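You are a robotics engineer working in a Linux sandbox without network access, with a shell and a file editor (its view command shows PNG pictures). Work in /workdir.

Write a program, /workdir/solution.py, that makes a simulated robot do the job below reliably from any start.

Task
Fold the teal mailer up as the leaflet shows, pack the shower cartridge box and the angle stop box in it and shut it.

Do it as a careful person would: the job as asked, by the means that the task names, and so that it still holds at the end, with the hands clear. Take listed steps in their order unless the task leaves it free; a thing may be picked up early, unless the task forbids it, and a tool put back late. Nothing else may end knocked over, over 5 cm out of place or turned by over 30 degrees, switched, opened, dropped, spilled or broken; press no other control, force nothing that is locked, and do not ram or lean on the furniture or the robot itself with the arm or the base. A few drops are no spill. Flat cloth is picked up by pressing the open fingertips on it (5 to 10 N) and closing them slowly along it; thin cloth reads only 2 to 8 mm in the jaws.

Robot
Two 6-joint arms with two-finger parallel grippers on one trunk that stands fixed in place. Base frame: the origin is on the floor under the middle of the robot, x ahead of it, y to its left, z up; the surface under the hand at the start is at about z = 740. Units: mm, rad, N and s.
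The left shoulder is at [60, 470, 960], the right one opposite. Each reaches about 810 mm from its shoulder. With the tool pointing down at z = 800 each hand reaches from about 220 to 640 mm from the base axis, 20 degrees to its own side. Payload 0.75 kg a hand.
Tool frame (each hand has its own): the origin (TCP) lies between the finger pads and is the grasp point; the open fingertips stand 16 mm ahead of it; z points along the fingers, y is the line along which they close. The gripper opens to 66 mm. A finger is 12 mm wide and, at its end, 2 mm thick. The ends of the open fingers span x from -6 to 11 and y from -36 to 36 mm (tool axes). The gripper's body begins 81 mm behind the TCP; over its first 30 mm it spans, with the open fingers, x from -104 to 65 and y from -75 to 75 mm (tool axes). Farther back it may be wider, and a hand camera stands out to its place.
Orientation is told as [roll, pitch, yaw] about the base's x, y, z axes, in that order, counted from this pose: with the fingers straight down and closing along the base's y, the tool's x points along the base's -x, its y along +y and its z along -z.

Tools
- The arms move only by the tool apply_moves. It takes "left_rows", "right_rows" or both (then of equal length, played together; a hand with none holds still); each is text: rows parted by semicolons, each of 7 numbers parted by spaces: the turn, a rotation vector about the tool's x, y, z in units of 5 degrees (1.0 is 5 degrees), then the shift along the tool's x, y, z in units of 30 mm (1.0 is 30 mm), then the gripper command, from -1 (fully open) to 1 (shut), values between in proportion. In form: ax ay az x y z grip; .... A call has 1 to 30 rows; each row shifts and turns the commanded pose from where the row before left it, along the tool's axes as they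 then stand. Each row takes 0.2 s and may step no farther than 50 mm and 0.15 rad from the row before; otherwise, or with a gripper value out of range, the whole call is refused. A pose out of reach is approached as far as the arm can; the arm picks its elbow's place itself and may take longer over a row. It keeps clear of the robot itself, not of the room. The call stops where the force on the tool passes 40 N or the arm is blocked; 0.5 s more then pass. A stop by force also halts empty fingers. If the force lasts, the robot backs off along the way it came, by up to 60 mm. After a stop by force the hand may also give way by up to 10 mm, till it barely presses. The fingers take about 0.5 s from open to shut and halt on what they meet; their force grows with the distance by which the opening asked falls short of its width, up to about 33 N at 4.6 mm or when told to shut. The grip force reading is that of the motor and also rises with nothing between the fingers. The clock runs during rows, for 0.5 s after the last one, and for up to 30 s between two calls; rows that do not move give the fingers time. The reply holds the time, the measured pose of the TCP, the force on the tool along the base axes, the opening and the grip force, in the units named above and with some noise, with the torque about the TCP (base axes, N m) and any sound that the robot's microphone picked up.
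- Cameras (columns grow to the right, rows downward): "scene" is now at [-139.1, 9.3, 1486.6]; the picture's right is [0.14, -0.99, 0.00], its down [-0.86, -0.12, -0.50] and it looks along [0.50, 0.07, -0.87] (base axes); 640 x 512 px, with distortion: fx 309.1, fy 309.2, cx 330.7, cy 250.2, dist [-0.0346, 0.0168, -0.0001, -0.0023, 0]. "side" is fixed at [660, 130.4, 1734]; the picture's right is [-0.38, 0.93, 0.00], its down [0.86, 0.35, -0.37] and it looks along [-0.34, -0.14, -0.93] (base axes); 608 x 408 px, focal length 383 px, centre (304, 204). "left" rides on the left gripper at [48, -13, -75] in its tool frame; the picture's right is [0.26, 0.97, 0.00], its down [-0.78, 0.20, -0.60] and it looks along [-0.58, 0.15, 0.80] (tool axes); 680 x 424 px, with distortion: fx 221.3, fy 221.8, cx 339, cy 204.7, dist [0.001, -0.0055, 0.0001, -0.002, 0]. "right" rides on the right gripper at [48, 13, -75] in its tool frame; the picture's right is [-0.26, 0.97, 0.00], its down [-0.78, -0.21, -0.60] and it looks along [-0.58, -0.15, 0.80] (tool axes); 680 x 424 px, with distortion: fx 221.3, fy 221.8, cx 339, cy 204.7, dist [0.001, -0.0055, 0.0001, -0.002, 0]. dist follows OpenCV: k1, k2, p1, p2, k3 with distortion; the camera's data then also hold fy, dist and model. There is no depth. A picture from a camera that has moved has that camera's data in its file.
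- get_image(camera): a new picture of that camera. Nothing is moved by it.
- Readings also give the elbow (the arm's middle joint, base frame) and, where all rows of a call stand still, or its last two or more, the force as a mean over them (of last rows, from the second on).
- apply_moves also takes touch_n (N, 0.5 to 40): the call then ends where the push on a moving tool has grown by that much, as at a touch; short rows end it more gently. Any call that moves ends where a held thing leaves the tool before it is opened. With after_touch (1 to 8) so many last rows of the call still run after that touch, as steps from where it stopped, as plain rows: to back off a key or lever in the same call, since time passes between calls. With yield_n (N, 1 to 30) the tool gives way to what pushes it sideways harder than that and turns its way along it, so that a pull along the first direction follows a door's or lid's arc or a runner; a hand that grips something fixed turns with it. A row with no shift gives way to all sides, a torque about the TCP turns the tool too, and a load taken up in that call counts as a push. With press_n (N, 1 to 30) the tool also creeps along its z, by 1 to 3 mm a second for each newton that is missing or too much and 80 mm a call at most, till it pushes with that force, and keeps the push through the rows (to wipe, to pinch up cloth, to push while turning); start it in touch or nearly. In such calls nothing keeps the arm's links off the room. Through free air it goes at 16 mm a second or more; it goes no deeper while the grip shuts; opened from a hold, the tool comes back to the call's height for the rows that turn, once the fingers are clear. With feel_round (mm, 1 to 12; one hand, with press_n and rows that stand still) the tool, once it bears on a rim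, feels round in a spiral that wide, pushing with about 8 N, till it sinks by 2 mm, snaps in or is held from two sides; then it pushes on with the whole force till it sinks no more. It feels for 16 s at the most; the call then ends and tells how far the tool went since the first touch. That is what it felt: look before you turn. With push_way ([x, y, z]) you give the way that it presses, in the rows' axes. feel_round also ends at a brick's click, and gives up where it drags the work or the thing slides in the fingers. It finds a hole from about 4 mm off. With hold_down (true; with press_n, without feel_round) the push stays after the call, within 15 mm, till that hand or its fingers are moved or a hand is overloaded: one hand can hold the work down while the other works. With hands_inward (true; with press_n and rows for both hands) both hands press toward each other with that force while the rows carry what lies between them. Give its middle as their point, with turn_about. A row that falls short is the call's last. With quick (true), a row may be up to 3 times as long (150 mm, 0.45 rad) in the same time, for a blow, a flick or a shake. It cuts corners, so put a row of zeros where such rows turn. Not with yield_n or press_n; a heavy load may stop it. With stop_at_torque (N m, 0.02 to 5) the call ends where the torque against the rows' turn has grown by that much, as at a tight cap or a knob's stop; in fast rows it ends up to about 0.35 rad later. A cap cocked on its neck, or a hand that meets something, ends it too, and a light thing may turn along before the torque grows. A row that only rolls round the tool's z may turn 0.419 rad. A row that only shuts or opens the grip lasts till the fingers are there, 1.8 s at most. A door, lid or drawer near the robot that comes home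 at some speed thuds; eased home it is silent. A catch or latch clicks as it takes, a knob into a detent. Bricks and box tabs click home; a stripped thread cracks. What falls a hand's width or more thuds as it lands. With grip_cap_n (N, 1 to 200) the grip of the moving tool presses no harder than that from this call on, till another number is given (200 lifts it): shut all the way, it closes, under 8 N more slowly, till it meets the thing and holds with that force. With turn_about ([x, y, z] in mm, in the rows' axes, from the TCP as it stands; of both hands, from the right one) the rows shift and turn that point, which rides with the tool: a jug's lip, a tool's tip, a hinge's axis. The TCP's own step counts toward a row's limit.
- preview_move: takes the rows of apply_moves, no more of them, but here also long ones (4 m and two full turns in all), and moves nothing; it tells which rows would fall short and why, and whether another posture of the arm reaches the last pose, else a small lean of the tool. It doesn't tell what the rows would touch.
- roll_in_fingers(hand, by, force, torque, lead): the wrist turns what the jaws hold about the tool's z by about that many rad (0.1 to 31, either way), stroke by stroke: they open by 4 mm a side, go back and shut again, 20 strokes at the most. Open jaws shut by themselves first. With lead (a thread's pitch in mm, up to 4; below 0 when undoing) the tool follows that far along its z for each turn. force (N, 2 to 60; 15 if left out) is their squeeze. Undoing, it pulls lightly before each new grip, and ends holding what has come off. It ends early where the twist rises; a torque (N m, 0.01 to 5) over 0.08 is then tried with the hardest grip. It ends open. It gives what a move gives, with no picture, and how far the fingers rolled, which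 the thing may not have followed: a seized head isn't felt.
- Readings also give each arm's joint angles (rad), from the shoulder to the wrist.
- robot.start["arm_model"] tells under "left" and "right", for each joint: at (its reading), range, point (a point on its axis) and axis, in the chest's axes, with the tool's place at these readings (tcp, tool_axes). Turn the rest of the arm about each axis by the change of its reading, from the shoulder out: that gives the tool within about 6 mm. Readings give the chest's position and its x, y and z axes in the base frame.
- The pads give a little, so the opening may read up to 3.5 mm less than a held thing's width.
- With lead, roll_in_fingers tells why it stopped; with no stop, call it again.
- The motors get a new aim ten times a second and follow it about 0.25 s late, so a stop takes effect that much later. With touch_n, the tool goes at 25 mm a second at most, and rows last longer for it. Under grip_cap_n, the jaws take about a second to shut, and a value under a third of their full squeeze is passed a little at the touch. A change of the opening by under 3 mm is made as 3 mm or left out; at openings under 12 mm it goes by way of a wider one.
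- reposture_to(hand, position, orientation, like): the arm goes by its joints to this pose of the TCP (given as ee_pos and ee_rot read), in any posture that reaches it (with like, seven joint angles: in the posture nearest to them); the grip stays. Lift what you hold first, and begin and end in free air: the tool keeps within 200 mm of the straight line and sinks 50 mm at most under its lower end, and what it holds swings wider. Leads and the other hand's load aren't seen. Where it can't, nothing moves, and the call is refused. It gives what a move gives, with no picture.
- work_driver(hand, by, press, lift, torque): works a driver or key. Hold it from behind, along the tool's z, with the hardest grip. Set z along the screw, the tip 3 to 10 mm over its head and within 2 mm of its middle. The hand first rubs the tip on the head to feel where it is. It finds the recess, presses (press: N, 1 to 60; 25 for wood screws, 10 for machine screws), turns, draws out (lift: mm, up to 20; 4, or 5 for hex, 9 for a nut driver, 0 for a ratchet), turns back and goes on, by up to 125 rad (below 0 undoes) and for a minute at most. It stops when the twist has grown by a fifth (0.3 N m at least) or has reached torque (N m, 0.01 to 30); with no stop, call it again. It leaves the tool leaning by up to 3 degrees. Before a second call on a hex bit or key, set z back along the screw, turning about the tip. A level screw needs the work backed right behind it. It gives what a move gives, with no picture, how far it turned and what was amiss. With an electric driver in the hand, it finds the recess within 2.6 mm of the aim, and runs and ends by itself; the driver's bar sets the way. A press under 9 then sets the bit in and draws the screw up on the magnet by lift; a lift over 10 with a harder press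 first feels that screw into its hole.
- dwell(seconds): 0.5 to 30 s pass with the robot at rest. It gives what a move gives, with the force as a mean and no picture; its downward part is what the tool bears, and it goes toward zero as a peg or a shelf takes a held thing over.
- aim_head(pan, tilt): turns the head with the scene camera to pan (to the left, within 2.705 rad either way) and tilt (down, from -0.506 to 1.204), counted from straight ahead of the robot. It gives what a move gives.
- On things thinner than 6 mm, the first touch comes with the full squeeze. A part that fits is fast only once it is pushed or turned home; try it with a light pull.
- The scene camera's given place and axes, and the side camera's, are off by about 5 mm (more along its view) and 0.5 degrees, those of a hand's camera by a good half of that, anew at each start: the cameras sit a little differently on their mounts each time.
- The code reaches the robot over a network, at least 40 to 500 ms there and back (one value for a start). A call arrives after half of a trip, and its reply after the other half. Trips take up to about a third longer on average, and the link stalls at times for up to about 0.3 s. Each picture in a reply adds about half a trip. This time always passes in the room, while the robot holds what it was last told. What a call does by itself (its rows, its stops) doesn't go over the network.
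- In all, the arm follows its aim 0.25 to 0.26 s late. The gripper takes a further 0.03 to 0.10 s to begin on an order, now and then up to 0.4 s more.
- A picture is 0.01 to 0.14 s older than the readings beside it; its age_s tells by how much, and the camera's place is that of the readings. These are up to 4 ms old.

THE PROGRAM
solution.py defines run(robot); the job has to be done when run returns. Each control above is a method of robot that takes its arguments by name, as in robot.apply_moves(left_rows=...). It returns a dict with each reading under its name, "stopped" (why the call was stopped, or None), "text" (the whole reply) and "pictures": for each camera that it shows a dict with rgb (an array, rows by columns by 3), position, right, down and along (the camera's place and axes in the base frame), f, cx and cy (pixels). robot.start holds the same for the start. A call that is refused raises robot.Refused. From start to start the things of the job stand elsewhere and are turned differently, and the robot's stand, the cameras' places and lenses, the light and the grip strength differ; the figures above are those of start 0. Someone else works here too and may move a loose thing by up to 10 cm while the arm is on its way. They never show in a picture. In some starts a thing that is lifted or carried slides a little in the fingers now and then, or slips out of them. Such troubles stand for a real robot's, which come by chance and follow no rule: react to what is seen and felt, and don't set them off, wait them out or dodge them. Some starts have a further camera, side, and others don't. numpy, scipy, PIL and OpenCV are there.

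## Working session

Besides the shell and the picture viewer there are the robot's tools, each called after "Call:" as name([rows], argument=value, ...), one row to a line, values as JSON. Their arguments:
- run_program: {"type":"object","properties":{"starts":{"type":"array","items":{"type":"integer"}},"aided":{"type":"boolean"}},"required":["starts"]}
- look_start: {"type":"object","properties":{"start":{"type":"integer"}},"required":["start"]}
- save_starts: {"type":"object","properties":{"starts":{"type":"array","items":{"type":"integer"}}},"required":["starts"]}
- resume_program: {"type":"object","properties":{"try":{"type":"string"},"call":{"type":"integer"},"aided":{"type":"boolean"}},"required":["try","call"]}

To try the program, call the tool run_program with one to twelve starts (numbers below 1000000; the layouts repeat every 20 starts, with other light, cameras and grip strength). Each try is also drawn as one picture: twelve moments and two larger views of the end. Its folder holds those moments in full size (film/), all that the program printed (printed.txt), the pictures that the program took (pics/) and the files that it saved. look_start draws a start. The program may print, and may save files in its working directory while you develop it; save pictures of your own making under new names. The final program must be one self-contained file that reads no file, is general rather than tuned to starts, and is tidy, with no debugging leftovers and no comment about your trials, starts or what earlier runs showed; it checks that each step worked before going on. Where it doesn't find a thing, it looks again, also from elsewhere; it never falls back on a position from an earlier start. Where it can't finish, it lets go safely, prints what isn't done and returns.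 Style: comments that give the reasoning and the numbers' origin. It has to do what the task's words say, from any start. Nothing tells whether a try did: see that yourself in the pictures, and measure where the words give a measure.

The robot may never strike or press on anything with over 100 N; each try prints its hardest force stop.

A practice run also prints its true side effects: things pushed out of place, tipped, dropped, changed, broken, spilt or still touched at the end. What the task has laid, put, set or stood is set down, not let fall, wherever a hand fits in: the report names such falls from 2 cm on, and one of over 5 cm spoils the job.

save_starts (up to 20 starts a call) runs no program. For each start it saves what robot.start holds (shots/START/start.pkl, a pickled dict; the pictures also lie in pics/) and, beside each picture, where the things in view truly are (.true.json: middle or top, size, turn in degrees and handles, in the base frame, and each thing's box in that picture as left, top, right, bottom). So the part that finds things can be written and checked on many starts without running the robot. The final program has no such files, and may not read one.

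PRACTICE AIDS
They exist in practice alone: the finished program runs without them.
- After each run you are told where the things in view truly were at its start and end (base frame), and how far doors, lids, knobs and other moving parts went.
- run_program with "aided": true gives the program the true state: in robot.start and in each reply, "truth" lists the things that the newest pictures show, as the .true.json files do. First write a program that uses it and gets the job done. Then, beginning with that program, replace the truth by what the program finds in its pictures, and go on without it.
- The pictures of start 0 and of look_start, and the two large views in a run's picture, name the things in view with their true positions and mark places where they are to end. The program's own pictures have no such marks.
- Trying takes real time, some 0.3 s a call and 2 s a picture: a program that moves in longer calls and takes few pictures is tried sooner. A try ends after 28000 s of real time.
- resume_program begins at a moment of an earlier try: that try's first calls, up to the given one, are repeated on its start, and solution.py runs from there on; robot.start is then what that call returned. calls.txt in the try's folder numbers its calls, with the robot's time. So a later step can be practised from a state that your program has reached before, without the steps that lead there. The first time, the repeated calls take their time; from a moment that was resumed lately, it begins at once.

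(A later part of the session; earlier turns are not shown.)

View /workdir/pics/m1.png

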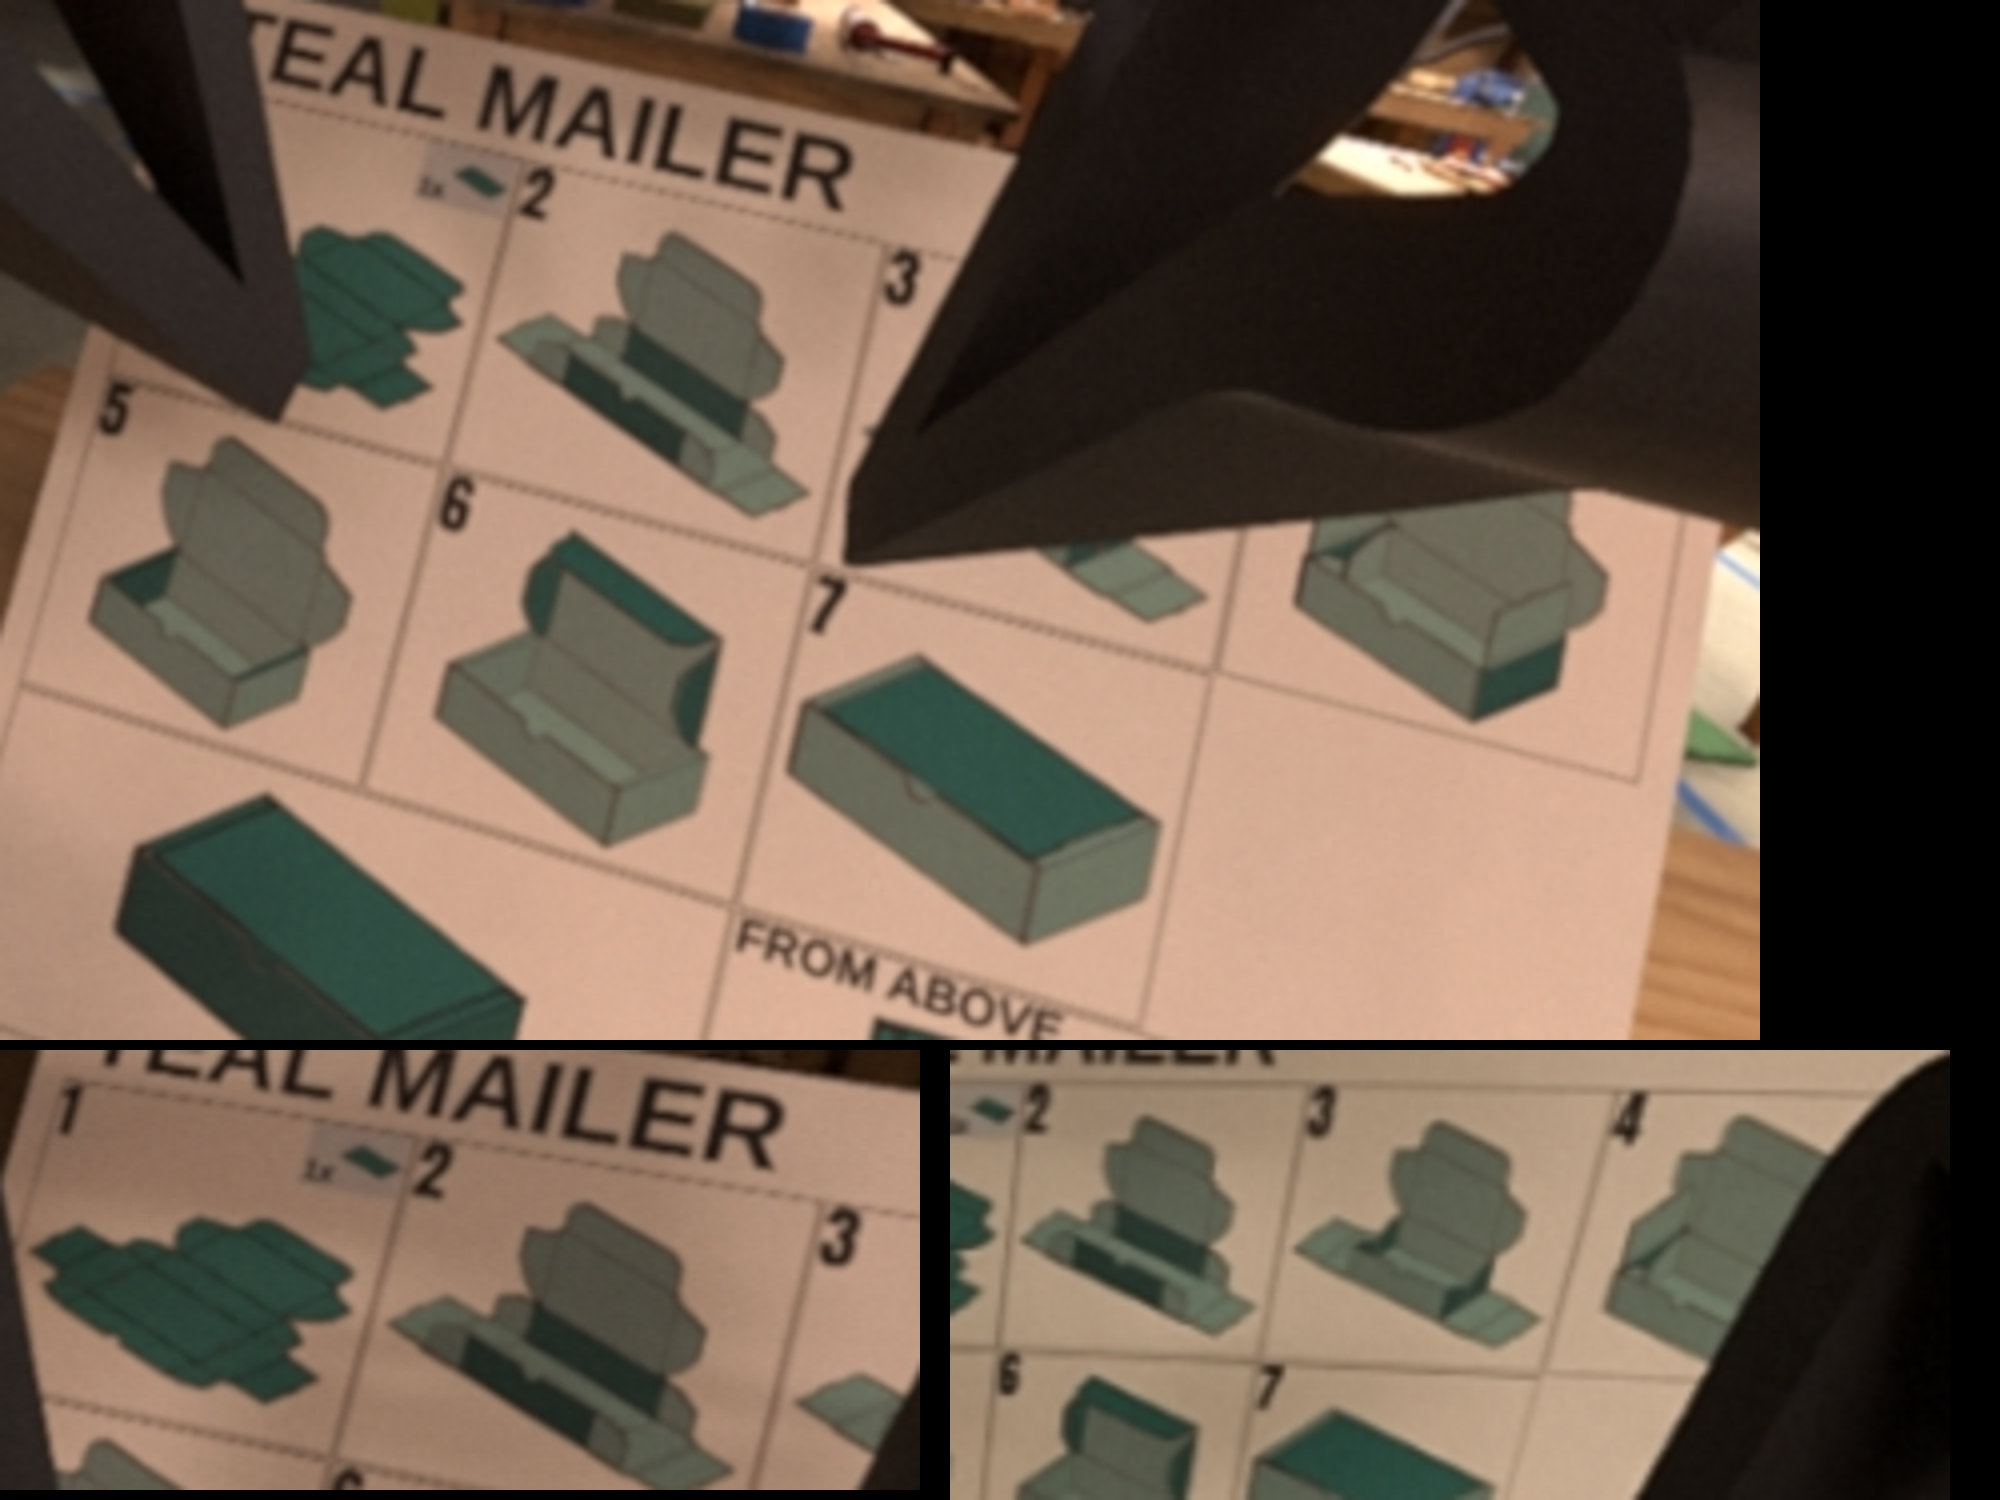

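```bash
cd /workdir
cat > mk.sh <<'EOF'
#!/bin/bash
cd /workdir; cat dev/lib.py "$@" > solution.py; python3 -m py_compile solution.py
EOF
chmod +x mk.sh
cat > dev/lib.py <<'EOF'
import numpy as np, pickle
from scipy.spatial.transform import Rotation as Rot
np.set_printoptions(precision=1,suppress=True,linewidth=200)
R0=np.diag([-1.,1,-1])
def A(*a): return np.array(a,float)
def unit(v): v=np.array(v,float); return v/np.linalg.norm(v)
def rot(axis,deg): return Rot.from_rotvec(unit(axis)*np.radians(deg)).as_matrix()
def ori(roll=0,pitch=0,yaw=0):
    return Rot.from_euler('xyz',[roll,pitch,yaw],degrees=True).as_matrix()@R0
def frame(z,y):
    z=unit(z); y=np.array(y,float); y=unit(y-z*(y@z)); return np.c_[np.cross(y,z),y,z]
def rvec(Ra,Rb): return Rot.from_matrix(Ra.T@Rb).as_rotvec()
def gcmd(w): return float(np.clip(1-2*w/66.,-1,1))
class Arm:
    def __init__(s,bot,h):
        s.b=bot;s.h=h;s.p,s.R=s.meas();s.w=66.
    def meas(s):
        r=s.b.r
        return np.array(r[s.h+'_ee_pos'],float), Rot.from_euler('xyz',r[s.h+'_ee_rot']).as_matrix()@R0
    def sync(s): s.p,s.R=s.meas()
    def force(s): return np.array(s.b.r[s.h+'_ft_force'])
    def steps(s,way,step=25,astep=0.12,w=None):
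        """way: list of (p,R[,w]); returns list of (p,R,w)"""
        out=[];p,R,w0=s.p,s.R,s.w
        for wp in way:
            p1=p if wp[0] is None else np.array(wp[0],float);R1=R if wp[1] is None else wp[1]
            w1=wp[2] if len(wp)>2 else (w0 if w is None else w)
            rv=rvec(R,R1)
            n=int(max(1,np.ceil(np.linalg.norm(p1-p)/step-1e-6),np.ceil(np.linalg.norm(rv)/astep)))
            for i in range(1,n+1): out.append((p+(p1-p)*i/n,R@Rot.from_rotvec(rv*i/n).as_matrix(),w1))
            p,R,w0=p1,R1,w1
        return out
    def rows(s,st):
        out=[]
        for p,R,w in st:
            out.append(' '.join('%.5f'%v for v in np.r_[np.degrees(rvec(s.R,R))/5,s.R.T@(p-s.p)/30,gcmd(w)]))
            s.p,s.R,s.w=p,R,w
        return ';'.join(out)
    def path(s,way,step=25,astep=0.12,w=None,tag='',**k):
        st=s.steps(way,step,astep,w)
        for i in range(0,len(st),30):
            r=s.b.call('apply_moves',**{s.h+'_rows':s.rows(st[i:i+30])},**k)
            if r['stopped']: break
        s.report(tag)
        if r['stopped']: s.sync()
        return r
    def report(s,tag=''):
        r=s.b.r;p,R=s.meas()
        print(f"#{s.b.n} {s.h[0]} {tag} p",p,'e',p-s.p,np.degrees(rvec(s.R.T,R.T)*-1),'F',s.force(),'w',r[s.h+'_opening'],r['stopped'] or '',s.b.extra(),s.b.tr())
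    def go(s,p=None,R=None,w=None,**k): return s.path([(p,R)],w=w,**k)
    def by(s,d,**k): return s.go(s.p+np.array(d,float),**k)
    def settle(s,p,R=None,n=3,tol=1.5,**k):
        for i in range(n):
            e=np.array(p)-s.meas()[0]
            if np.linalg.norm(e)<tol: break
            s.by(e,**k)
SH={'front wall':'F','back wall':'B','left front ear':'lfe','right front ear':'rfe','left back ear':'lbe','right back ear':'rbe','left outer wall':'lo','left wall top':'lt','left inner wall':'li','right outer wall':'ro','right wall top':'rt','right inner wall':'ri','lid':'lid','left lid wing':'lw','right lid wing':'rw','tuck flap':'tk'}
class Bot:
    def __init__(s,robot):
        s.robot=robot;s.r=robot.start;s.n=0;s.T={};s.last={};s.upd(s.r)
        s.L=Arm(s,'left');s.R=Arm(s,'right')
    def upd(s,r):
        for t in r.get('truth') or []: s.T[t['name']]=t
    def call(s,name,**k):
        s.n+=1;r=getattr(s.robot,name)(**k);s.upd(r)
        if 'left_ee_pos' in r: s.r=r
        return r
    def pic(s,c): return s.call('get_image',camera=c)['pictures'][c]
    def extra(s):
        std=('time_s','left_','right_','chest','head pan','right joints','left joints')
        return ' | '.join(l for l in s.r['text'].split('\n') if not l.startswith(std))
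    def tr(s,full=False):
        o=[]
        cur={SH[k[12:]]:t['now'] for k,t in s.T.items() if k[12:] in SH}
        m=s.T.get('teal mailer')
        if m: cur['M']=(*m['centre'],m['yaw'],m['tilt'])
        for k,v in cur.items():
            if full or s.last.get(k,0)!=v: o.append(f'{k}={v:.0f}' if k!='M' else 'M=(%.0f %.0f %.0f y%.0f t%.0f)'%v)
        s.last=cur
        return ' '.join(o)
    def M(s):
        m=s.T['teal mailer'];return A(m['centre'][0],m['centre'][1],740),rot([0,0,1],m['yaw'])
EOF
cat > dev/p2.py <<'EOF'
def run(robot):
    b=Bot(robot);L,R=b.L,b.R
    c,Q=b.M();X,Y,Z=Q.T
    W=lambda x,y,z:c+Q@A(x,y,z)
    # left holds base
    RL=frame(-Z*np.cos(.6)-Y*np.sin(.6),-X)
    print(RL)
    if RL[2,0]>0: RL=frame(RL[:,2],X)
    tip=A(0,0,16)
    L.go(W(-30,0,120)-RL@tip,RL,w=0)
    L.go(W(-30,0,25)-RL@tip)
    L.by([0,0,-40],touch_n=4,step=5)
    print(b.r['text'])
    L.go(tag='zero')
    L.go(tag='zero')
    L.by([0,0,-5],tag='press')
    L.by([0,0,-5],tag='press')
    a=np.radians(35)
    RR=frame(Y*np.cos(a)-Z*np.sin(a),Z)
    tipR=A(0,-35,16)
    R.go(W(-30,-140,150)-RR@tipR,RR)
    R.go(W(-30,-125,25)-RR@tipR)
    R.by([0,0,-40],touch_n=3,step=5)
    R.by([0,0,-2])
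    b.pic('right');b.pic('side');b.pic('scene')
    for i in range(10): R.by(Y*4,tag='in')
    b.pic('right')
    for i in range(8): R.by(Z*3+Y*0.5,tag='up')
    b.pic('right');b.pic('side')
    print(b.tr(True))
EOF
./mk.sh dev/p2.py
```

```text
(no output)
```

Call:
run_program(starts=[6], aided=true)

```text
start 6: the program ran to its end; ended at 36 s after 35 calls; force stops 0; side effects: return box is still touched; picture: runs/003_start6/film.png
truly, at the start (base frame, mm): teal mailer middle [391.0, -81.0, 741.0], turned -11.0 degrees; shower cartridge box middle [489.0, 262.0, 757.0], turned -20.0 degrees; teal mailer inside top [392.0, -77.0, 743.0], turned -11.0 degrees; angle stop box middle [365.0, -397.0, 756.0], turned -121.0 degrees; teal mailer left lid wing middle [322.0, 89.0, 741.0], turned to 0.0 degrees (shut 90.0, open 0.0); teal mailer lid middle [420.0, 69.0, 741.0], turned to -0.0 degrees (shut 90.0, open 0.0); teal mailer left back ear middle [295.0, 15.0, 741.0], turned to 0.0 degrees (shut 90.0, open 0.0); teal mailer tuck flap middle [434.0, 139.0, 741.0], turned to -0.0 degrees (shut 90.0, open 0.0); teal mailer back wall middle [406.0, -5.0, 741.0], turned to -0.0 degrees (shut 90.0, open 0.0); teal mailer left outer wall middle [274.0, -58.0, 741.0], turned to -0.0 degrees (shut 90.0, open 0.0); teal mailer left wall top middle [246.0, -53.0, 741.0], turned to -0.0 degrees (shut 90.0, open 0.0); teal mailer right lid wing middle [519.0, 51.0, 741.0], turned to 0.0 degrees (shut 90.0, open 0.0); teal mailer left inner wall middle [219.0, -48.0, 741.0], turned to -0.0 degrees (shut 90.0, open 0.0); teal mailer right back ear middle [516.0, -27.0, 741.0], turned to 0.0 degrees (shut 90.0, open 0.0); teal mailer left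 front ear middle [267.0, -134.0, 741.0], turned to -0.0 degrees (shut 90.0, open 0.0); teal mailer front wall middle [377.0, -156.0, 741.0], turned to 0.0 degrees (shut 90.0, open 0.0)
truly, at the end (base frame, mm): teal mailer middle [396.0, -58.0, 742.0], turned -12.0 degrees; shower cartridge box middle [489.0, 262.0, 757.0], turned -20.0 degrees; teal mailer inside top [397.0, -54.0, 743.0], turned -12.0 degrees; angle stop box middle [365.0, -397.0, 756.0], turned -121.0 degrees; teal mailer front wall middle [380.0, -133.0, 742.0], turned to 0.0 degrees (shut 90.0, open 0.0); teal mailer back wall middle [413.0, 17.0, 742.0], turned to -0.0 degrees (shut 90.0, open 0.0); teal mailer left outer wall middle [280.0, -32.0, 742.0], turned to 0.0 degrees (shut 90.0, open 0.0); teal mailer left front ear middle [271.0, -108.0, 742.0], turned to 0.0 degrees (shut 90.0, open 0.0); teal mailer left back ear middle [303.0, 40.0, 742.0], turned to 0.0 degrees (shut 90.0, open 0.0); teal mailer left wall top middle [252.0, -26.0, 742.0], turned to -0.0 degrees (shut 90.0, open 0.0); teal mailer right front ear middle [490.0, -156.0, 742.0], turned to 0.0 degrees (shut 90.0, open 0.0); teal mailer right outer wall middle [513.0, -84.0, 742.0], turned to 0.0 degrees (shut 90.0, open 0.0); teal mailer left inner wall middle [225.0, -20.0, 742.0], turned to -0.0 degrees (shut 90.0, open 0.0); teal mailer right back ear middle [522.0, -8.0, 742.0], turned to 0.0 degrees (shut 90.0, open 0.0); teal mailer lid middle [429.0, 91.0, 741.0], turned to 0.0 degrees (shut 90.0, open 0.0); teal mailer right wall top middle [541.0, -90.0, 742.0], turned to -0.0 degrees (shut 90.0, open 0.0)
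truly, parts that move: teal mailer left lid wing turns from 90 (shut) to 0 (open) degrees: 0 at the start, 0 to 0 on the way, 0 at the end; teal mailer lid turns from 90 (shut) to 0 (open) degrees: -0 at the start, -0 to -0 on the way, 0 at the end; teal mailer left back ear turns from 90 (shut) to 0 (open) degrees: 0 at the start, 0 to 0 on the way, 0 at the end; teal mailer tuck flap turns from 90 (shut) to 0 (open) degrees: -0 at the start, -0 to -0 on the way, -0 at the end; teal mailer back wall turns from 90 (shut) to 0 (open) degrees: -0 at the start, -0 to -0 on the way, -0 at the end; teal mailer left outer wall turns from 90 (shut) to 0 (open) degrees: -0 at the start, -0 to -0 on the way, 0 at the end; teal mailer left wall top turns from 90 (shut) to 0 (open) degrees: -0 at the start, -0 to -0 on the way, -0 at the end; teal mailer right lid wing turns from 90 (shut) to 0 (open) degrees: 0 at the start, 0 to 0 on the way, 0 at the end
8 (right hand): the force on the tool changed by as much as was asked; the commanded pose now lies on the row's line, as far along as the tool got stopped in row 8 (right hand): the force on the tool changed by as much as was asked; the commanded pose now lies on the row's line, as far along as the tool got M=(393 -84 741 y-11 t0)
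#11 r  p [ 339.5 -189.7  772.7] e [0.  0.1 2. ] [-0.1  0.   0.1] F [-3.6 -6.1  6.1] w 65.6   
#15 r in p [ 341.3 -188.2  772.4] e [ 1.  -2.3  1.7] [-0.1  0.  -0.5] F [-5.  -9.5 10.6] w 65.6   
#16 r in p [ 343.4 -184.5  772.7] e [ 2.4 -2.6  2. ] [-0.  -0.5 -0.6] F [-2.7 -4.6  4.6] w 65.6   
#17 r in p [ 344.4 -181.3  772.5] e [ 2.6 -3.3  1.8] [-0.  -0.7 -0.5] F [-3.8 -6.3  6.9] w 65.6   
#18 r in p [ 345.9 -177.1  772.5] e [ 3.3 -3.   1.8] [-0.  -0.7 -0.5] F [-3.2 -3.2  3.5] w 66.0   M=(393 -83 742 y-11 t0)
#19 r in p [ 344.4 -170.6  772.7] e [ 1.1 -0.4  2. ] [-0.1 -0.8  0.1] F [-3.1 -2.7  4.1] w 66.0   M=(394 -77 741 y-11 t0)
#20 r in p [ 345.3 -166.4  772.7] e [ 1.2 -0.2  2. ] [-0.1 -0.8 -0. ] F [-2.1 -2.9  4.4] w 66.0   M=(394 -73 741 y-12 t0)
#21 r in p [ 345.4 -163.1  772.5] e [ 0.6 -0.8  1.8] [-0.1 -0.7  0. ] F [-3.4 -3.1  3.4] w 66.0   M=(395 -70 741 y-12 t0)
#22 r in p [ 346.9 -159.7  772.5] e [ 1.3 -1.3  1.8] [-0.2 -0.8 -0. ] F [-2.4 -3.   3. ] w 66.0   M=(395 -66 741 y-12 t0)
#23 r in p [ 347.1 -156.3  772.6] e [ 0.7 -1.8  1.9] [-0.2 -0.8  0.1] F [-1.9 -2.5  4. ] w 66.0   M=(396 -63 742 y-12 t0)
#24 r in p [ 347.6 -152.5  772.7] e [ 0.5 -2.   2. ] [-0.2 -0.8  0.1] F [-3.5 -3.2  2.9] w 66.0   M=(396 -59 742 y-12 t0)
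#26 r up p [ 346.8 -151.   772.7] e [-0.4 -1.  -1. ] [-0.2 -0.4  0.1] F [-1.8 -1.   0.7] w 65.6   M=(396 -58 742 y-12 t0)
#27 r up p [ 346.8 -151.   772.7] e [-0.5 -1.4 -4. ] [-0.4 -0.  -0.1] F [-0.6 -0.5 -2.6] w 66.0   
#28 r up p [ 346.3 -151.2  772.9] e [-1.1 -2.1 -6.8] [-0.8  0.2  0.1] F [ 0.4 -1.  -3.6] w 66.0   
#29 r up p [ 347.1 -150.5  776.1] e [-0.4 -1.9 -6.6] [-0.6  0.   0. ] F [ 0.7 -0.4 -3.8] w 66.0   
#30 r up p [ 347.6 -149.   780.6] e [-0.  -0.9 -5.1] [-0.6 -0.2  0.2] F [ 0.8  0.  -3.8] w 66.0   
#31 r up p [ 348.  -149.2  782.8] e [ 0.3 -1.6 -5.9] [-0.7 -0.1  0. ] F [ 0.5 -0.2 -4.5] w 66.0   
#32 r up p [ 348.4 -147.4  787.1] e [ 0.6 -0.3 -4.6] [-0.4 -0.2  0.1] F [ 1.3  0.8 -4.7] w 66.0   
#33 r up p [ 348.7 -146.8  789.6] e [ 0.8 -0.2 -5.1] [-0.4 -0.2  0.1] F [ 1.4 -0.1 -3.6] w 66.0   
lw=0 lid=0 lbe=0 tk=-0 B=-0 lo=0 lt=-0 rw=0 li=-0 rbe=0 lfe=0 F=0 ro=0 rfe=0 rt=-0 M=(396 -58 742 y-12 t0)
```

```bash
cd /workdir; head -c 3000 runs/003_start6/printed.txt | grep -v "^right_\|^chest\|^head"; cat > sheet.py <<'EOF'
#!/usr/bin/env python3
"""sheet.py out cols scale files...   (hand pictures are turned upright)"""
import sys
from PIL import Image,ImageDraw
cols=int(sys.argv[1]);sc=float(sys.argv[2]);fs=sys.argv[3:]
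ims=[]
for f in fs:
    crop=None
    if '@' in f: f,c=f.split('@');crop=tuple(map(int,c.split(',')))
    im=Image.open(f).convert('RGB')
    if f.endswith(('_left.png','_right.png')): im=im.rotate(180)
    if crop: im=im.crop(crop)
    im=im.resize((int(im.width*sc),int(im.height*sc)),Image.BICUBIC)
    ImageDraw.Draw(im).text((3,3),f.split('/')[-1],fill=(255,255,0));ims.append(im)
w=max(i.width for i in ims);h=max(i.height for i in ims)
W=Image.new('RGB',(w*cols,h*((len(ims)+cols-1)//cols)))
for k,i in enumerate(ims): W.paste(i,(w*(k%cols),h*(k//cols)))
W.save('/workdir/pics/s.png')
EOF
chmod +x sheet.py; ls runs/003_start6/pics/*.png runs/003_start6/film; python3 -c "
from PIL import Image;import glob
print([Image.open(f).size for f in glob.glob('runs/003_start6/film/*')+['runs/003_start6/film.png']])"
```

```text
[[-0.2 -1.  -0.1]
 [-0.8  0.2 -0.6]
 [ 0.6 -0.  -0.8]]
#1 l  p [360.7 -66.3 873.3] e [-2.6  0.1  0.1] [ 0.4  0.1 -0.2] F [-4.2  5.5  0.1] w 0.0   M=(391 -81 741 y-11 t0)
#2 l  p [362.1 -67.4 781. ] e [-1.2 -1.   2.8] [-0.   0.1 -0.5] F [-2.   2.3  2. ] w 0.0   
#3 l  p [363.1 -68.3 756. ] e [-0.2 -1.9 17.8] [-0.2  0.2 -0.1] F [ 1.  -2.3  0.3] w 0.0 stopped in row 8 (left hand): the force on the tool changed by as much as was asked; the commanded pose now lies on the row's line, as far along as the tool got stopped in row 8 (left hand): the force on the tool changed by as much as was asked; the commanded pose now lies on the row's line, as far along as the tool got M=(392 -83 741 y-11 t0)
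time_s: 7.4
left_ee_pos: [363.1, -68.3, 756.0]
left_ee_rot: [-0.004, -0.604, -1.763]
left_ft_force: [1.0, -2.3, 0.3]
left_moment: [-0.13, -0.09, 0.0]
left_opening: 0.0
left_finger_force: 25.9
left_joint angles: [0.92, 0.977, 0.0, 1.148, 0.703, 0.719, -1.316]
left_elbow: [231.0, 246.0, 1078.0]
left joints allow a turn about the tool's z of: [1.745, -4.363]
stopped in row 8 (left hand): the force on the tool changed by as much as was asked; the commanded pose now lies on the row's line, as far along as the tool got
#4 l zero p [363.1 -68.  756. ] e [0.  0.3 0. ] [ 0.1 -0.1 -0.1] F [ 1.4 -1.8 -0.5] w 0.0   
#5 l zero p [363.1 -67.9 756. ] e [0.  0.4 0. ] [ 0.1 -0.1 -0.1] F [-0.1 -0.7  0.1] w 0.0   
#6 l press p [363.1 -67.9 756. ] e [0.  0.4 5. ] [ 0.1 -0.1 -0.1] F [-1.9  0.5  2.5] w 0.0   
#7 l press p [363.6 -68.8 755.9] e [ 0.5 -0.5  9.9] [-0.2 -0.2  0. ] F [-3.9  4.7  5.5] w 0.0   
#8 r  p [ 337.5 -203.8  931.5] e [1.3 2.1 3.7] [ 0.1 -0.6  0.6] F [0.9 0.6 2. ] w 66.0   M=(393 -83 741 y-11 t0)
#9 r  p [ 337.9 -190.5  804.6] e [-1.1  0.6  1.8] [ 0.1  0.5 -0.1] F [-2.3 -1.9  3.2] w 66.0   
#10 r  p [ 339.5 -189.8  772.7] e [0.5 1.3 9.9] [ 0.6  0.4 -0.2] F [-1.6 -2.3  1.4] w 65.3 stopped in row 8 (right hand): the force on the tool changed by as much as was asked; the commanded pose now lies on the row's line, as far along as the tool got stopped in row 8 (right hand): the force on the tool changed by as much as was asked; the commanded pose now lies on the row's line, as far along as the tool got M=(393 -84 741 y-11 t0)
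#11 r  p [ 339.5 -189.7  772.7] e [0.  0.1 2. ] [-0.1  0.   0.1] F [-3.6 -6.1  6.1] w 65.6   
#15 r in p [ 341.3 -188.2  772.4] e [ 1.  -2.3  1.7] [-0.1  0.  -0.5] F [-5.  -9.5 10.6] w 65.6   
#16 r in p [ 343.4 -184.5  772.7] e [ 2.4 -2.6  2. ] [-0.  -0.5 -0.6] F [-2.7 -4.6  4.6] w 65.6   
#17 r in p [ 344.4 -181.3  772.5] e [ 2.6 -3.3  
runs/003_start6/pics/000_left.png
runs/003_start6/pics/000_right.png
runs/003_start6/pics/000_scene.png
runs/003_start6/pics/000_side.png
runs/003_start6/pics/015_right.png
runs/003_start6/pics/016_side.png
runs/003_start6/pics/017_scene.png
runs/003_start6/pics/029_right.png
runs/003_start6/pics/040_right.png
runs/003_start6/pics/041_side.png

runs/003_start6/film:
00_0s.png
01_5s.png
02_5s.png
03_11s.png
04_18s.png
05_19s.png
06_19s.png
07_25s.png
08_30s.png
09_35s.png
10_35s.png
11_36s.png
[(640, 400), (640, 400), (640, 400), (640, 400), (640, 400), (640, 400), (640, 400), (640, 400), (640, 400), (640, 400), (640, 400), (640, 400), (1280, 1000)]
```

View /workdir/runs/003_start6/film.png

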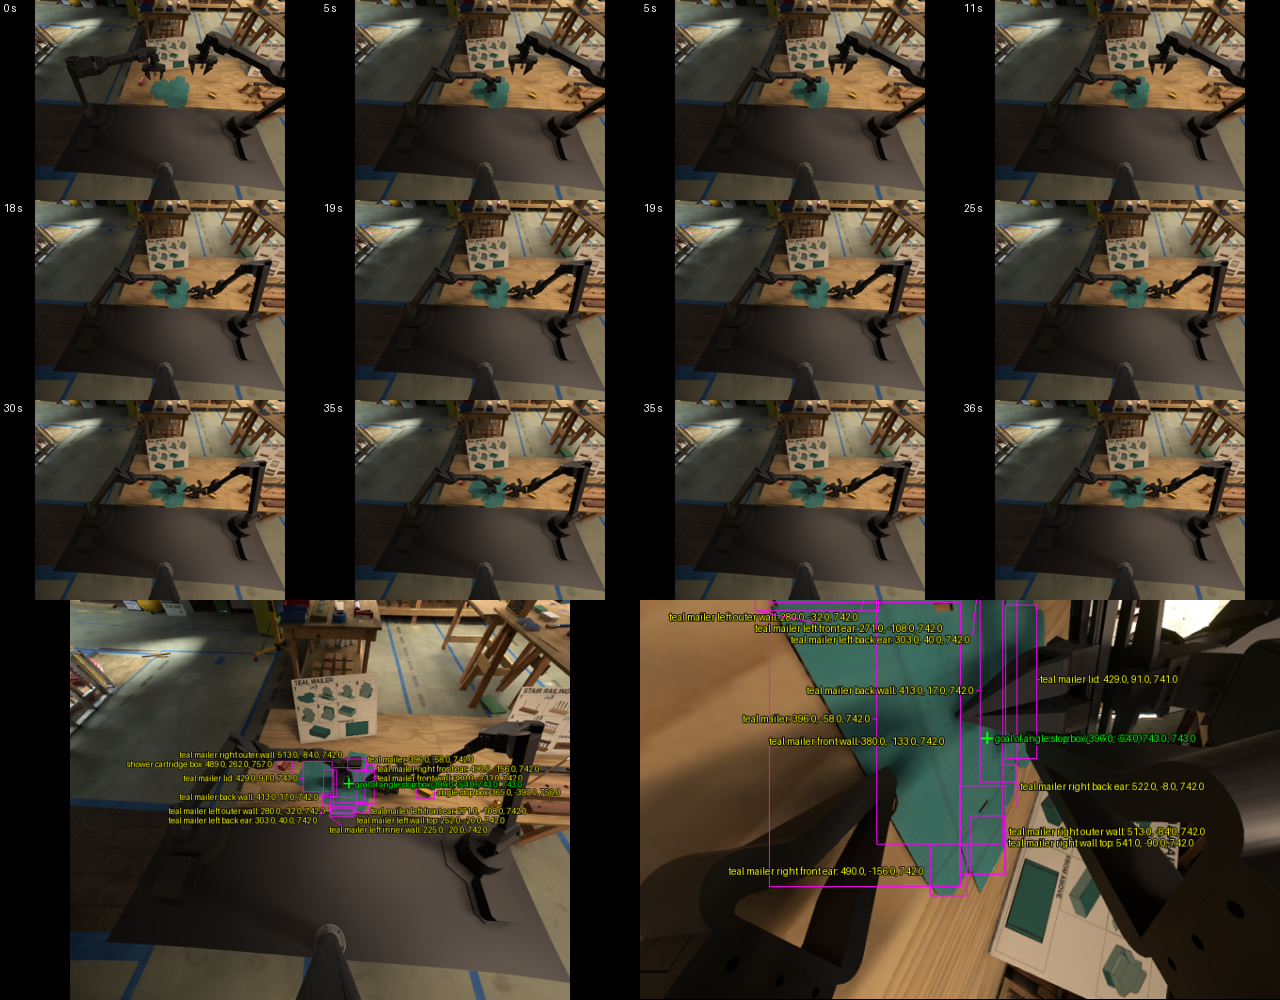

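```bash
cd /workdir; P=runs/003_start6/pics; ./sheet.py 2 1.3 $P/015_right.png $P/029_right.png $P/016_side.png $P/017_scene.png@100,100,640,400
```

```text
(no output)
```

View /workdir/pics/s.png

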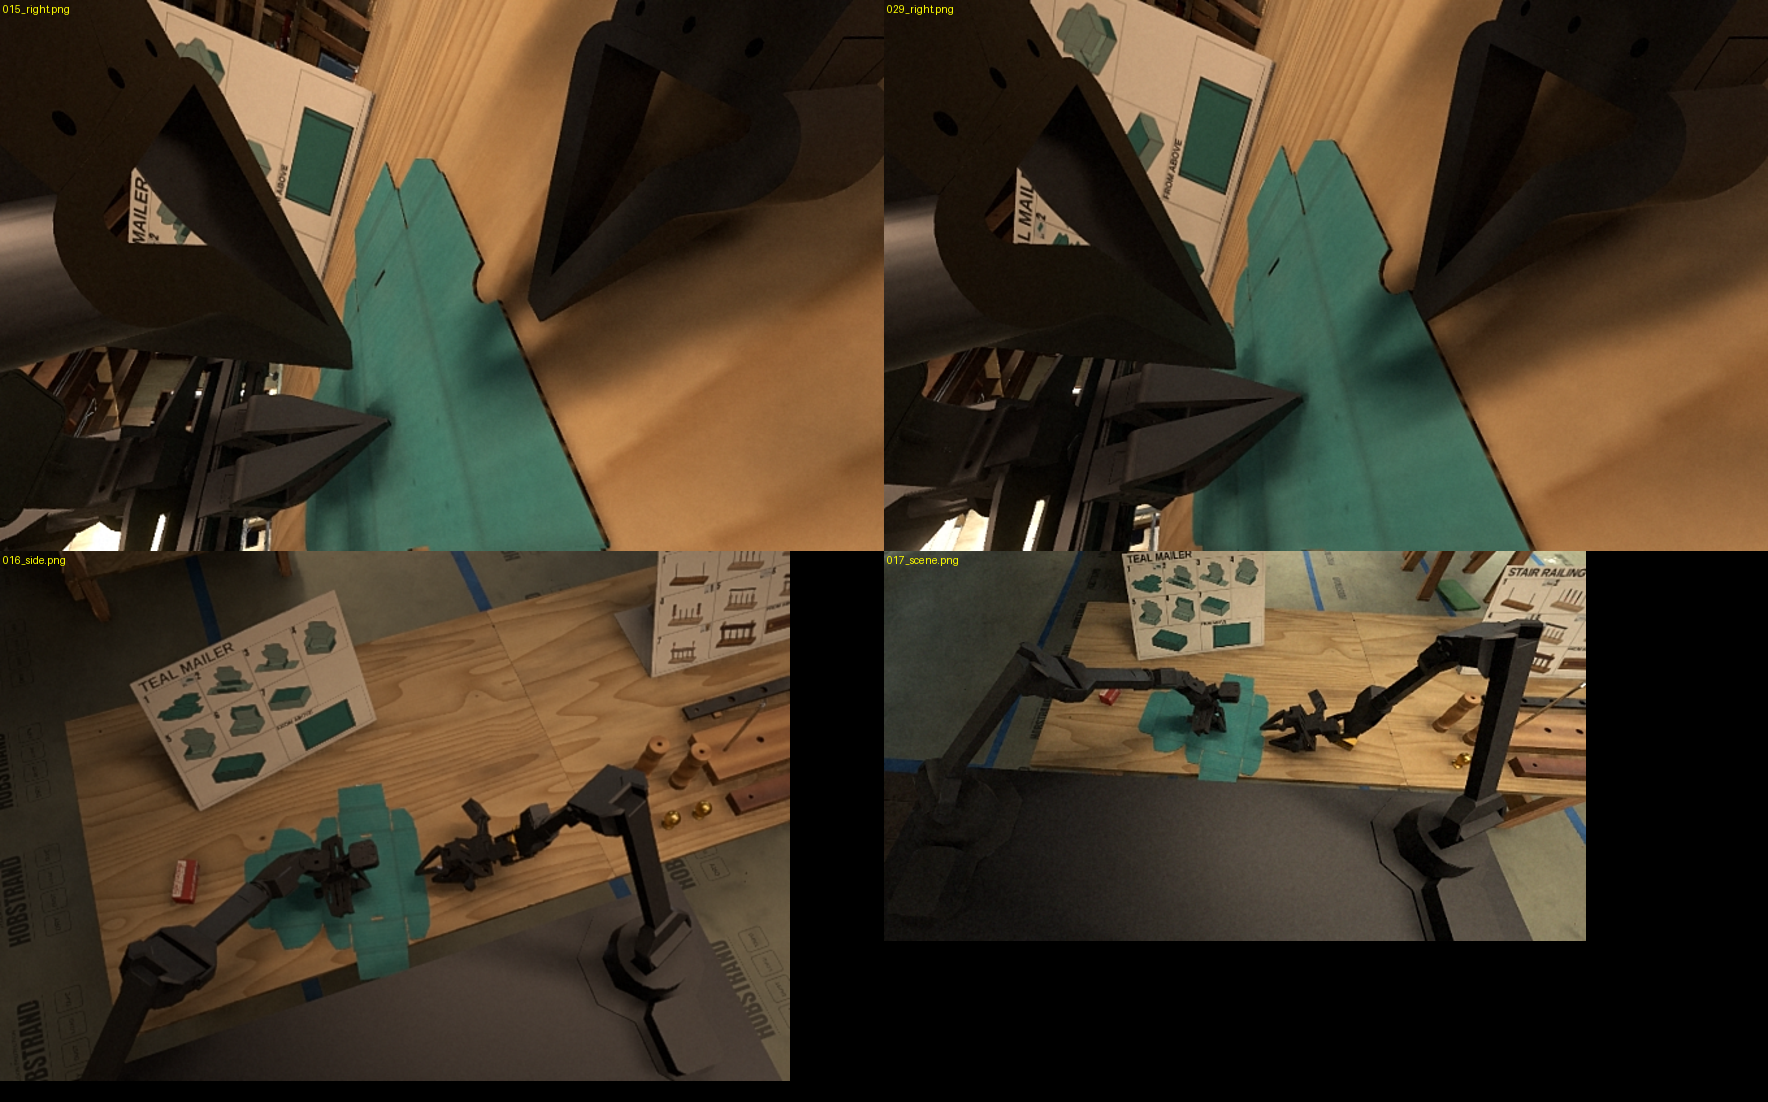

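```bash
cd /workdir; python3 - <<'EOF'
s=open('dev/lib.py').read()
s=s.replace("""r['stopped'] or '',s.b.extra(),s.b.tr())""","""('STOP '+r['stopped'][11:70]) if r['stopped'] else '',s.b.extra(),s.b.tr(),('|| o %s %s'%(s.other().meas()[0],s.other().force())) if s.b.both else '')
    def other(s): return s.b.R if s.h=='left' else s.b.L""")
s=s.replace("'right joints','left joints')","'right joints','left joints','stopped in')")
s=s.replace("s.robot=robot;","s.robot=robot;s.both=False;")
s=s.replace("'e',p-s.p,np.degrees(rvec(s.R.T,R.T)*-1),","'e',p-s.p,")
open('dev/lib.py','w').write(s)
EOF
cat > dev/p2.py <<'EOF'
def run(robot):
    b=Bot(robot);L,R=b.L,b.R
    c,Q=b.M();X,Y,Z=Q.T
    W=lambda x,y,z:c+Q@A(x,y,z)
    RL=frame(-Z*np.cos(.45)-Y*np.sin(.45),X)
    tip=A(0,0,16)
    L.go(W(-30,0,120)-RL@tip,RL,w=0)
    L.go(W(-30,0,25)-RL@tip)
    L.by([0,0,-40],touch_n=4,step=5)
    L.path([(None,None)]*6,press_n=15,hold_down=True,push_way=list(RL.T@A(0,0,-1)))
    b.both=True
    a=np.radians(35)
    RR=frame(Y*np.cos(a)-Z*np.sin(a),Z)
    tipR=A(0,-35,16)
    R.go(W(-40,-140,150)-RR@tipR,RR)
    R.go(W(-40,-120,25)-RR@tipR)
    R.by([0,0,-40],touch_n=3,step=5)
    for i in range(7): R.by(Y*5,tag='in')
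    b.pic('right')
    for i in range(6): R.by(Z*4+Y*0.5,tag='up')
    b.pic('right')
    print(b.tr(True))
EOF
./mk.sh dev/p2.py
```

```text
(no output)
```

Call:
run_program(starts=[6], aided=true)

```text
start 6: the program ran to its end; ended at 28 s after 22 calls; force stops 0; side effects: return box is still touched; return box front is still touched; picture: runs/004_start6/film.png
truly, at the start (base frame, mm): teal mailer middle [391.0, -81.0, 741.0], turned -11.0 degrees; shower cartridge box middle [489.0, 262.0, 757.0], turned -20.0 degrees; teal mailer inside top [392.0, -77.0, 743.0], turned -11.0 degrees; angle stop box middle [365.0, -397.0, 756.0], turned -121.0 degrees; teal mailer left lid wing middle [322.0, 89.0, 741.0], turned to 0.0 degrees (shut 90.0, open 0.0); teal mailer lid middle [420.0, 69.0, 741.0], turned to -0.0 degrees (shut 90.0, open 0.0); teal mailer left back ear middle [295.0, 15.0, 741.0], turned to 0.0 degrees (shut 90.0, open 0.0); teal mailer tuck flap middle [434.0, 139.0, 741.0], turned to -0.0 degrees (shut 90.0, open 0.0); teal mailer back wall middle [406.0, -5.0, 741.0], turned to -0.0 degrees (shut 90.0, open 0.0); teal mailer left outer wall middle [274.0, -58.0, 741.0], turned to -0.0 degrees (shut 90.0, open 0.0); teal mailer left wall top middle [246.0, -53.0, 741.0], turned to -0.0 degrees (shut 90.0, open 0.0); teal mailer right lid wing middle [519.0, 51.0, 741.0], turned to 0.0 degrees (shut 90.0, open 0.0); teal mailer left inner wall middle [219.0, -48.0, 741.0], turned to -0.0 degrees (shut 90.0, open 0.0); teal mailer right back ear middle [516.0, -27.0, 741.0], turned to 0.0 degrees (shut 90.0, open 0.0); teal mailer left front ear middle [267.0, -134.0, 741.0], turned to -0.0 degrees (shut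 90.0, open 0.0); teal mailer front wall middle [377.0, -156.0, 741.0], turned to 0.0 degrees (shut 90.0, open 0.0)
truly, at the end (base frame, mm): teal mailer middle [406.0, -73.0, 741.0], turned -14.0 degrees; shower cartridge box middle [489.0, 262.0, 757.0], turned -20.0 degrees; teal mailer inside top [407.0, -69.0, 743.0], turned -14.0 degrees; angle stop box middle [365.0, -397.0, 756.0], turned -121.0 degrees; teal mailer front wall middle [388.0, -147.0, 746.0], turned to 10.6 degrees (shut 90.0, open 0.0); teal mailer back wall middle [424.0, 2.0, 742.0], turned to 0.0 degrees (shut 90.0, open 0.0); teal mailer left front ear middle [279.0, -119.0, 746.0], turned to 0.0 degrees (shut 90.0, open 0.0); teal mailer left outer wall middle [290.0, -44.0, 742.0], turned to 0.0 degrees (shut 90.0, open 0.0); teal mailer left back ear middle [315.0, 27.0, 742.0], turned to 0.1 degrees (shut 90.0, open 0.0); teal mailer left wall top middle [262.0, -38.0, 742.0], turned to -0.0 degrees (shut 90.0, open 0.0); teal mailer right outer wall middle [521.0, -101.0, 742.0], turned to 0.1 degrees (shut 90.0, open 0.0); teal mailer right front ear middle [497.0, -172.0, 746.0], turned to 0.0 degrees (shut 90.0, open 0.0); teal mailer left inner wall middle [235.0, -31.0, 742.0], turned to -0.0 degrees (shut 90.0, open 0.0); teal mailer lid middle [442.0, 76.0, 742.0], turned to -0.0 degrees (shut 90.0, open 0.0); teal mailer right back ear middle [532.0, -26.0, 742.0], turned to 0.0 degrees (shut 90.0, open 0.0); teal mailer right wall top middle [549.0, -108.0, 742.0], turned to -0.0 degrees (shut 90.0, open 0.0)
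truly, parts that move: teal mailer left lid wing turns from 90 (shut) to 0 (open) degrees: 0 at the start, 0 to 0 on the way, 0 at the end; teal mailer lid turns from 90 (shut) to 0 (open) degrees: -0 at the start, -0 to -0 on the way, -0 at the end; teal mailer left back ear turns from 90 (shut) to 0 (open) degrees: 0 at the start, 0 to 0.1 on the way, 0.1 at the end; teal mailer tuck flap turns from 90 (shut) to 0 (open) degrees: -0 at the start, -0 to -0 on the way, -0 at the end; teal mailer back wall turns from 90 (shut) to 0 (open) degrees: -0 at the start, -0 to -0 on the way, 0 at the end; teal mailer left outer wall turns from 90 (shut) to 0 (open) degrees: -0 at the start, -0 to 0.1 on the way, 0 at the end; teal mailer left wall top turns from 90 (shut) to 0 (open) degrees: -0 at the start, -0 to -0 on the way, -0 at the end; teal mailer right lid wing turns from 90 (shut) to 0 (open) degrees: 0 at the start, 0 to 0 on the way, 0 at the end
as much   
#4 l  p [365.8 -75.7 756.1] e [ 3.6 -6.3 -0.6] F [-5.   8.  15.3] w 0.0   M=(395 -87 741 y-10 t0) 
#5 r  p [ 326.3 -200.8  931.5] e [-0.1  3.2  3.7] F [0.1 1.1 1.3] w 66.0   M=(395 -88 741 y-10 t0) || o [366.  -76.1 756.1] [-6.5  9.4 16. ]
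#6 r  p [ 329.7 -184.4  804.4] e [-0.5 -0.1  1.6] F [-2.2 -1.4  3.3] w 66.0    || o [366.2 -76.4 756.1] [-5.1  7.3 14.8]
#7 r  p [ 330.2 -183.3  772.3] e [0.  1.  9.5] F [-1.1 -1.9  3.3] w 65.3 STOP row 8 (right hand): the force on the tool changed by as muc   || o [366.3 -76.6 756.1] [-4.2  7.8 14.6]
#8 r in p [ 331.6 -182.   772.4] e [ 0.4 -3.6  0.1] F [-3.2 -5.8  5.4] w 65.6    || o [366.4 -76.6 756.1] [-4.8  6.5 14.2]
#9 r in p [ 335.2 -179.1  772.4] e [ 3.1 -5.6  0.1] F [-4.3 -7.6  7.2] w 66.0    || o [366.4 -76.6 756.1] [-4.5  8.8 15.3]
#10 r in p [ 338.9 -178.1  772.4] e [ 5.8 -9.5  0.1] F [ -4.7 -12.1   8.8] w 66.0   lo=0 M=(396 -87 741 y-11 t0) || o [367.5 -75.8 756.4] [-4.3  8.1 15.4]
#11 r in p [ 341.9 -175.7  772.7] e [  7.9 -12.    0.4] F [ -4.3 -13.8   9.2] w 66.0   F=0 M=(398 -85 741 y-11 t0) || o [369.3 -74.9 756.4] [-3.3  7.8 15.9]
#12 r in p [ 343.9 -172.3  772.4] e [  8.9 -13.5   0.1] F [ -5.1 -15.2   9.9] w 66.0   lbe=0 M=(400 -82 741 y-12 t0) || o [371.9 -73.7 756.4] [-4.6 10.5 16.6]
#13 r in p [ 345.4 -167.5  772.4] e [  9.5 -13.6   0.1] F [ -5.2 -13.3   9.3] w 66.0   F=0 ro=0 M=(403 -78 741 y-13 t0) || o [374.5 -72.1 756.5] [-1.8  7.3 13.5]
#14 r in p [ 346.2 -162.7  772.2] e [  9.3 -13.8  -0.1] F [ -4.2 -14.4  10.1] w 66.0   lo=0 M=(405 -74 742 y-14 t0) || o [376.9 -71.  756.6] [-2.6  9.  15.1]
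#16 r up p [ 344.9 -161.2  772.2] e [  7.9 -12.7  -4.1] F [ -4.1 -14.2   6.7] w 66.0   M=(406 -73 741 y-14 t0) || o [377.4 -70.8 756.3] [-1.3  6.6 14.7]
#17 r up p [ 343.3 -160.6  772.2] e [  6.2 -12.6  -8.1] F [ -1.8 -10.5   1. ] w 66.0    || o [377.4 -70.9 756.3] [-1.9  7.7 15.5]
#18 r up p [ 341.1 -159.6  772.8] e [  3.9 -12.1 -11.5] F [ 0.1 -8.4 -5. ] w 66.0    || o [377.4 -70.9 756.3] [-1.   7.3 16.5]
#19 r up p [ 341.3 -159.3  775.3] e [  4.  -12.3 -13. ] F [-0.6 -8.6 -5.9] w 66.0   F=2 || o [377.4 -70.9 756.3] [-2.3  7.8 15.6]
#20 r up p [ 341.5 -159.   778.4] e [  4.1 -12.5 -13.9] F [-1.1 -9.2 -5.7] w 66.0   F=6 || o [377.4 -70.9 756.3] [-1.9  7.3 15.9]
#21 r up p [ 341.8 -158.5  782.2] e [  4.3 -12.5 -14.1] F [ 1.3 -7.6 -7.4] w 66.0   F=10 || o [377.4 -70.9 756.3] [-1.6  6.6 15.9]
lw=0 lid=-0 lbe=0 tk=-0 B=0 lo=0 lt=-0 rw=0 li=-0 rbe=0 lfe=0 F=10 ro=0 rfe=0 rt=-0 M=(406 -73 741 y-14 t0)
```

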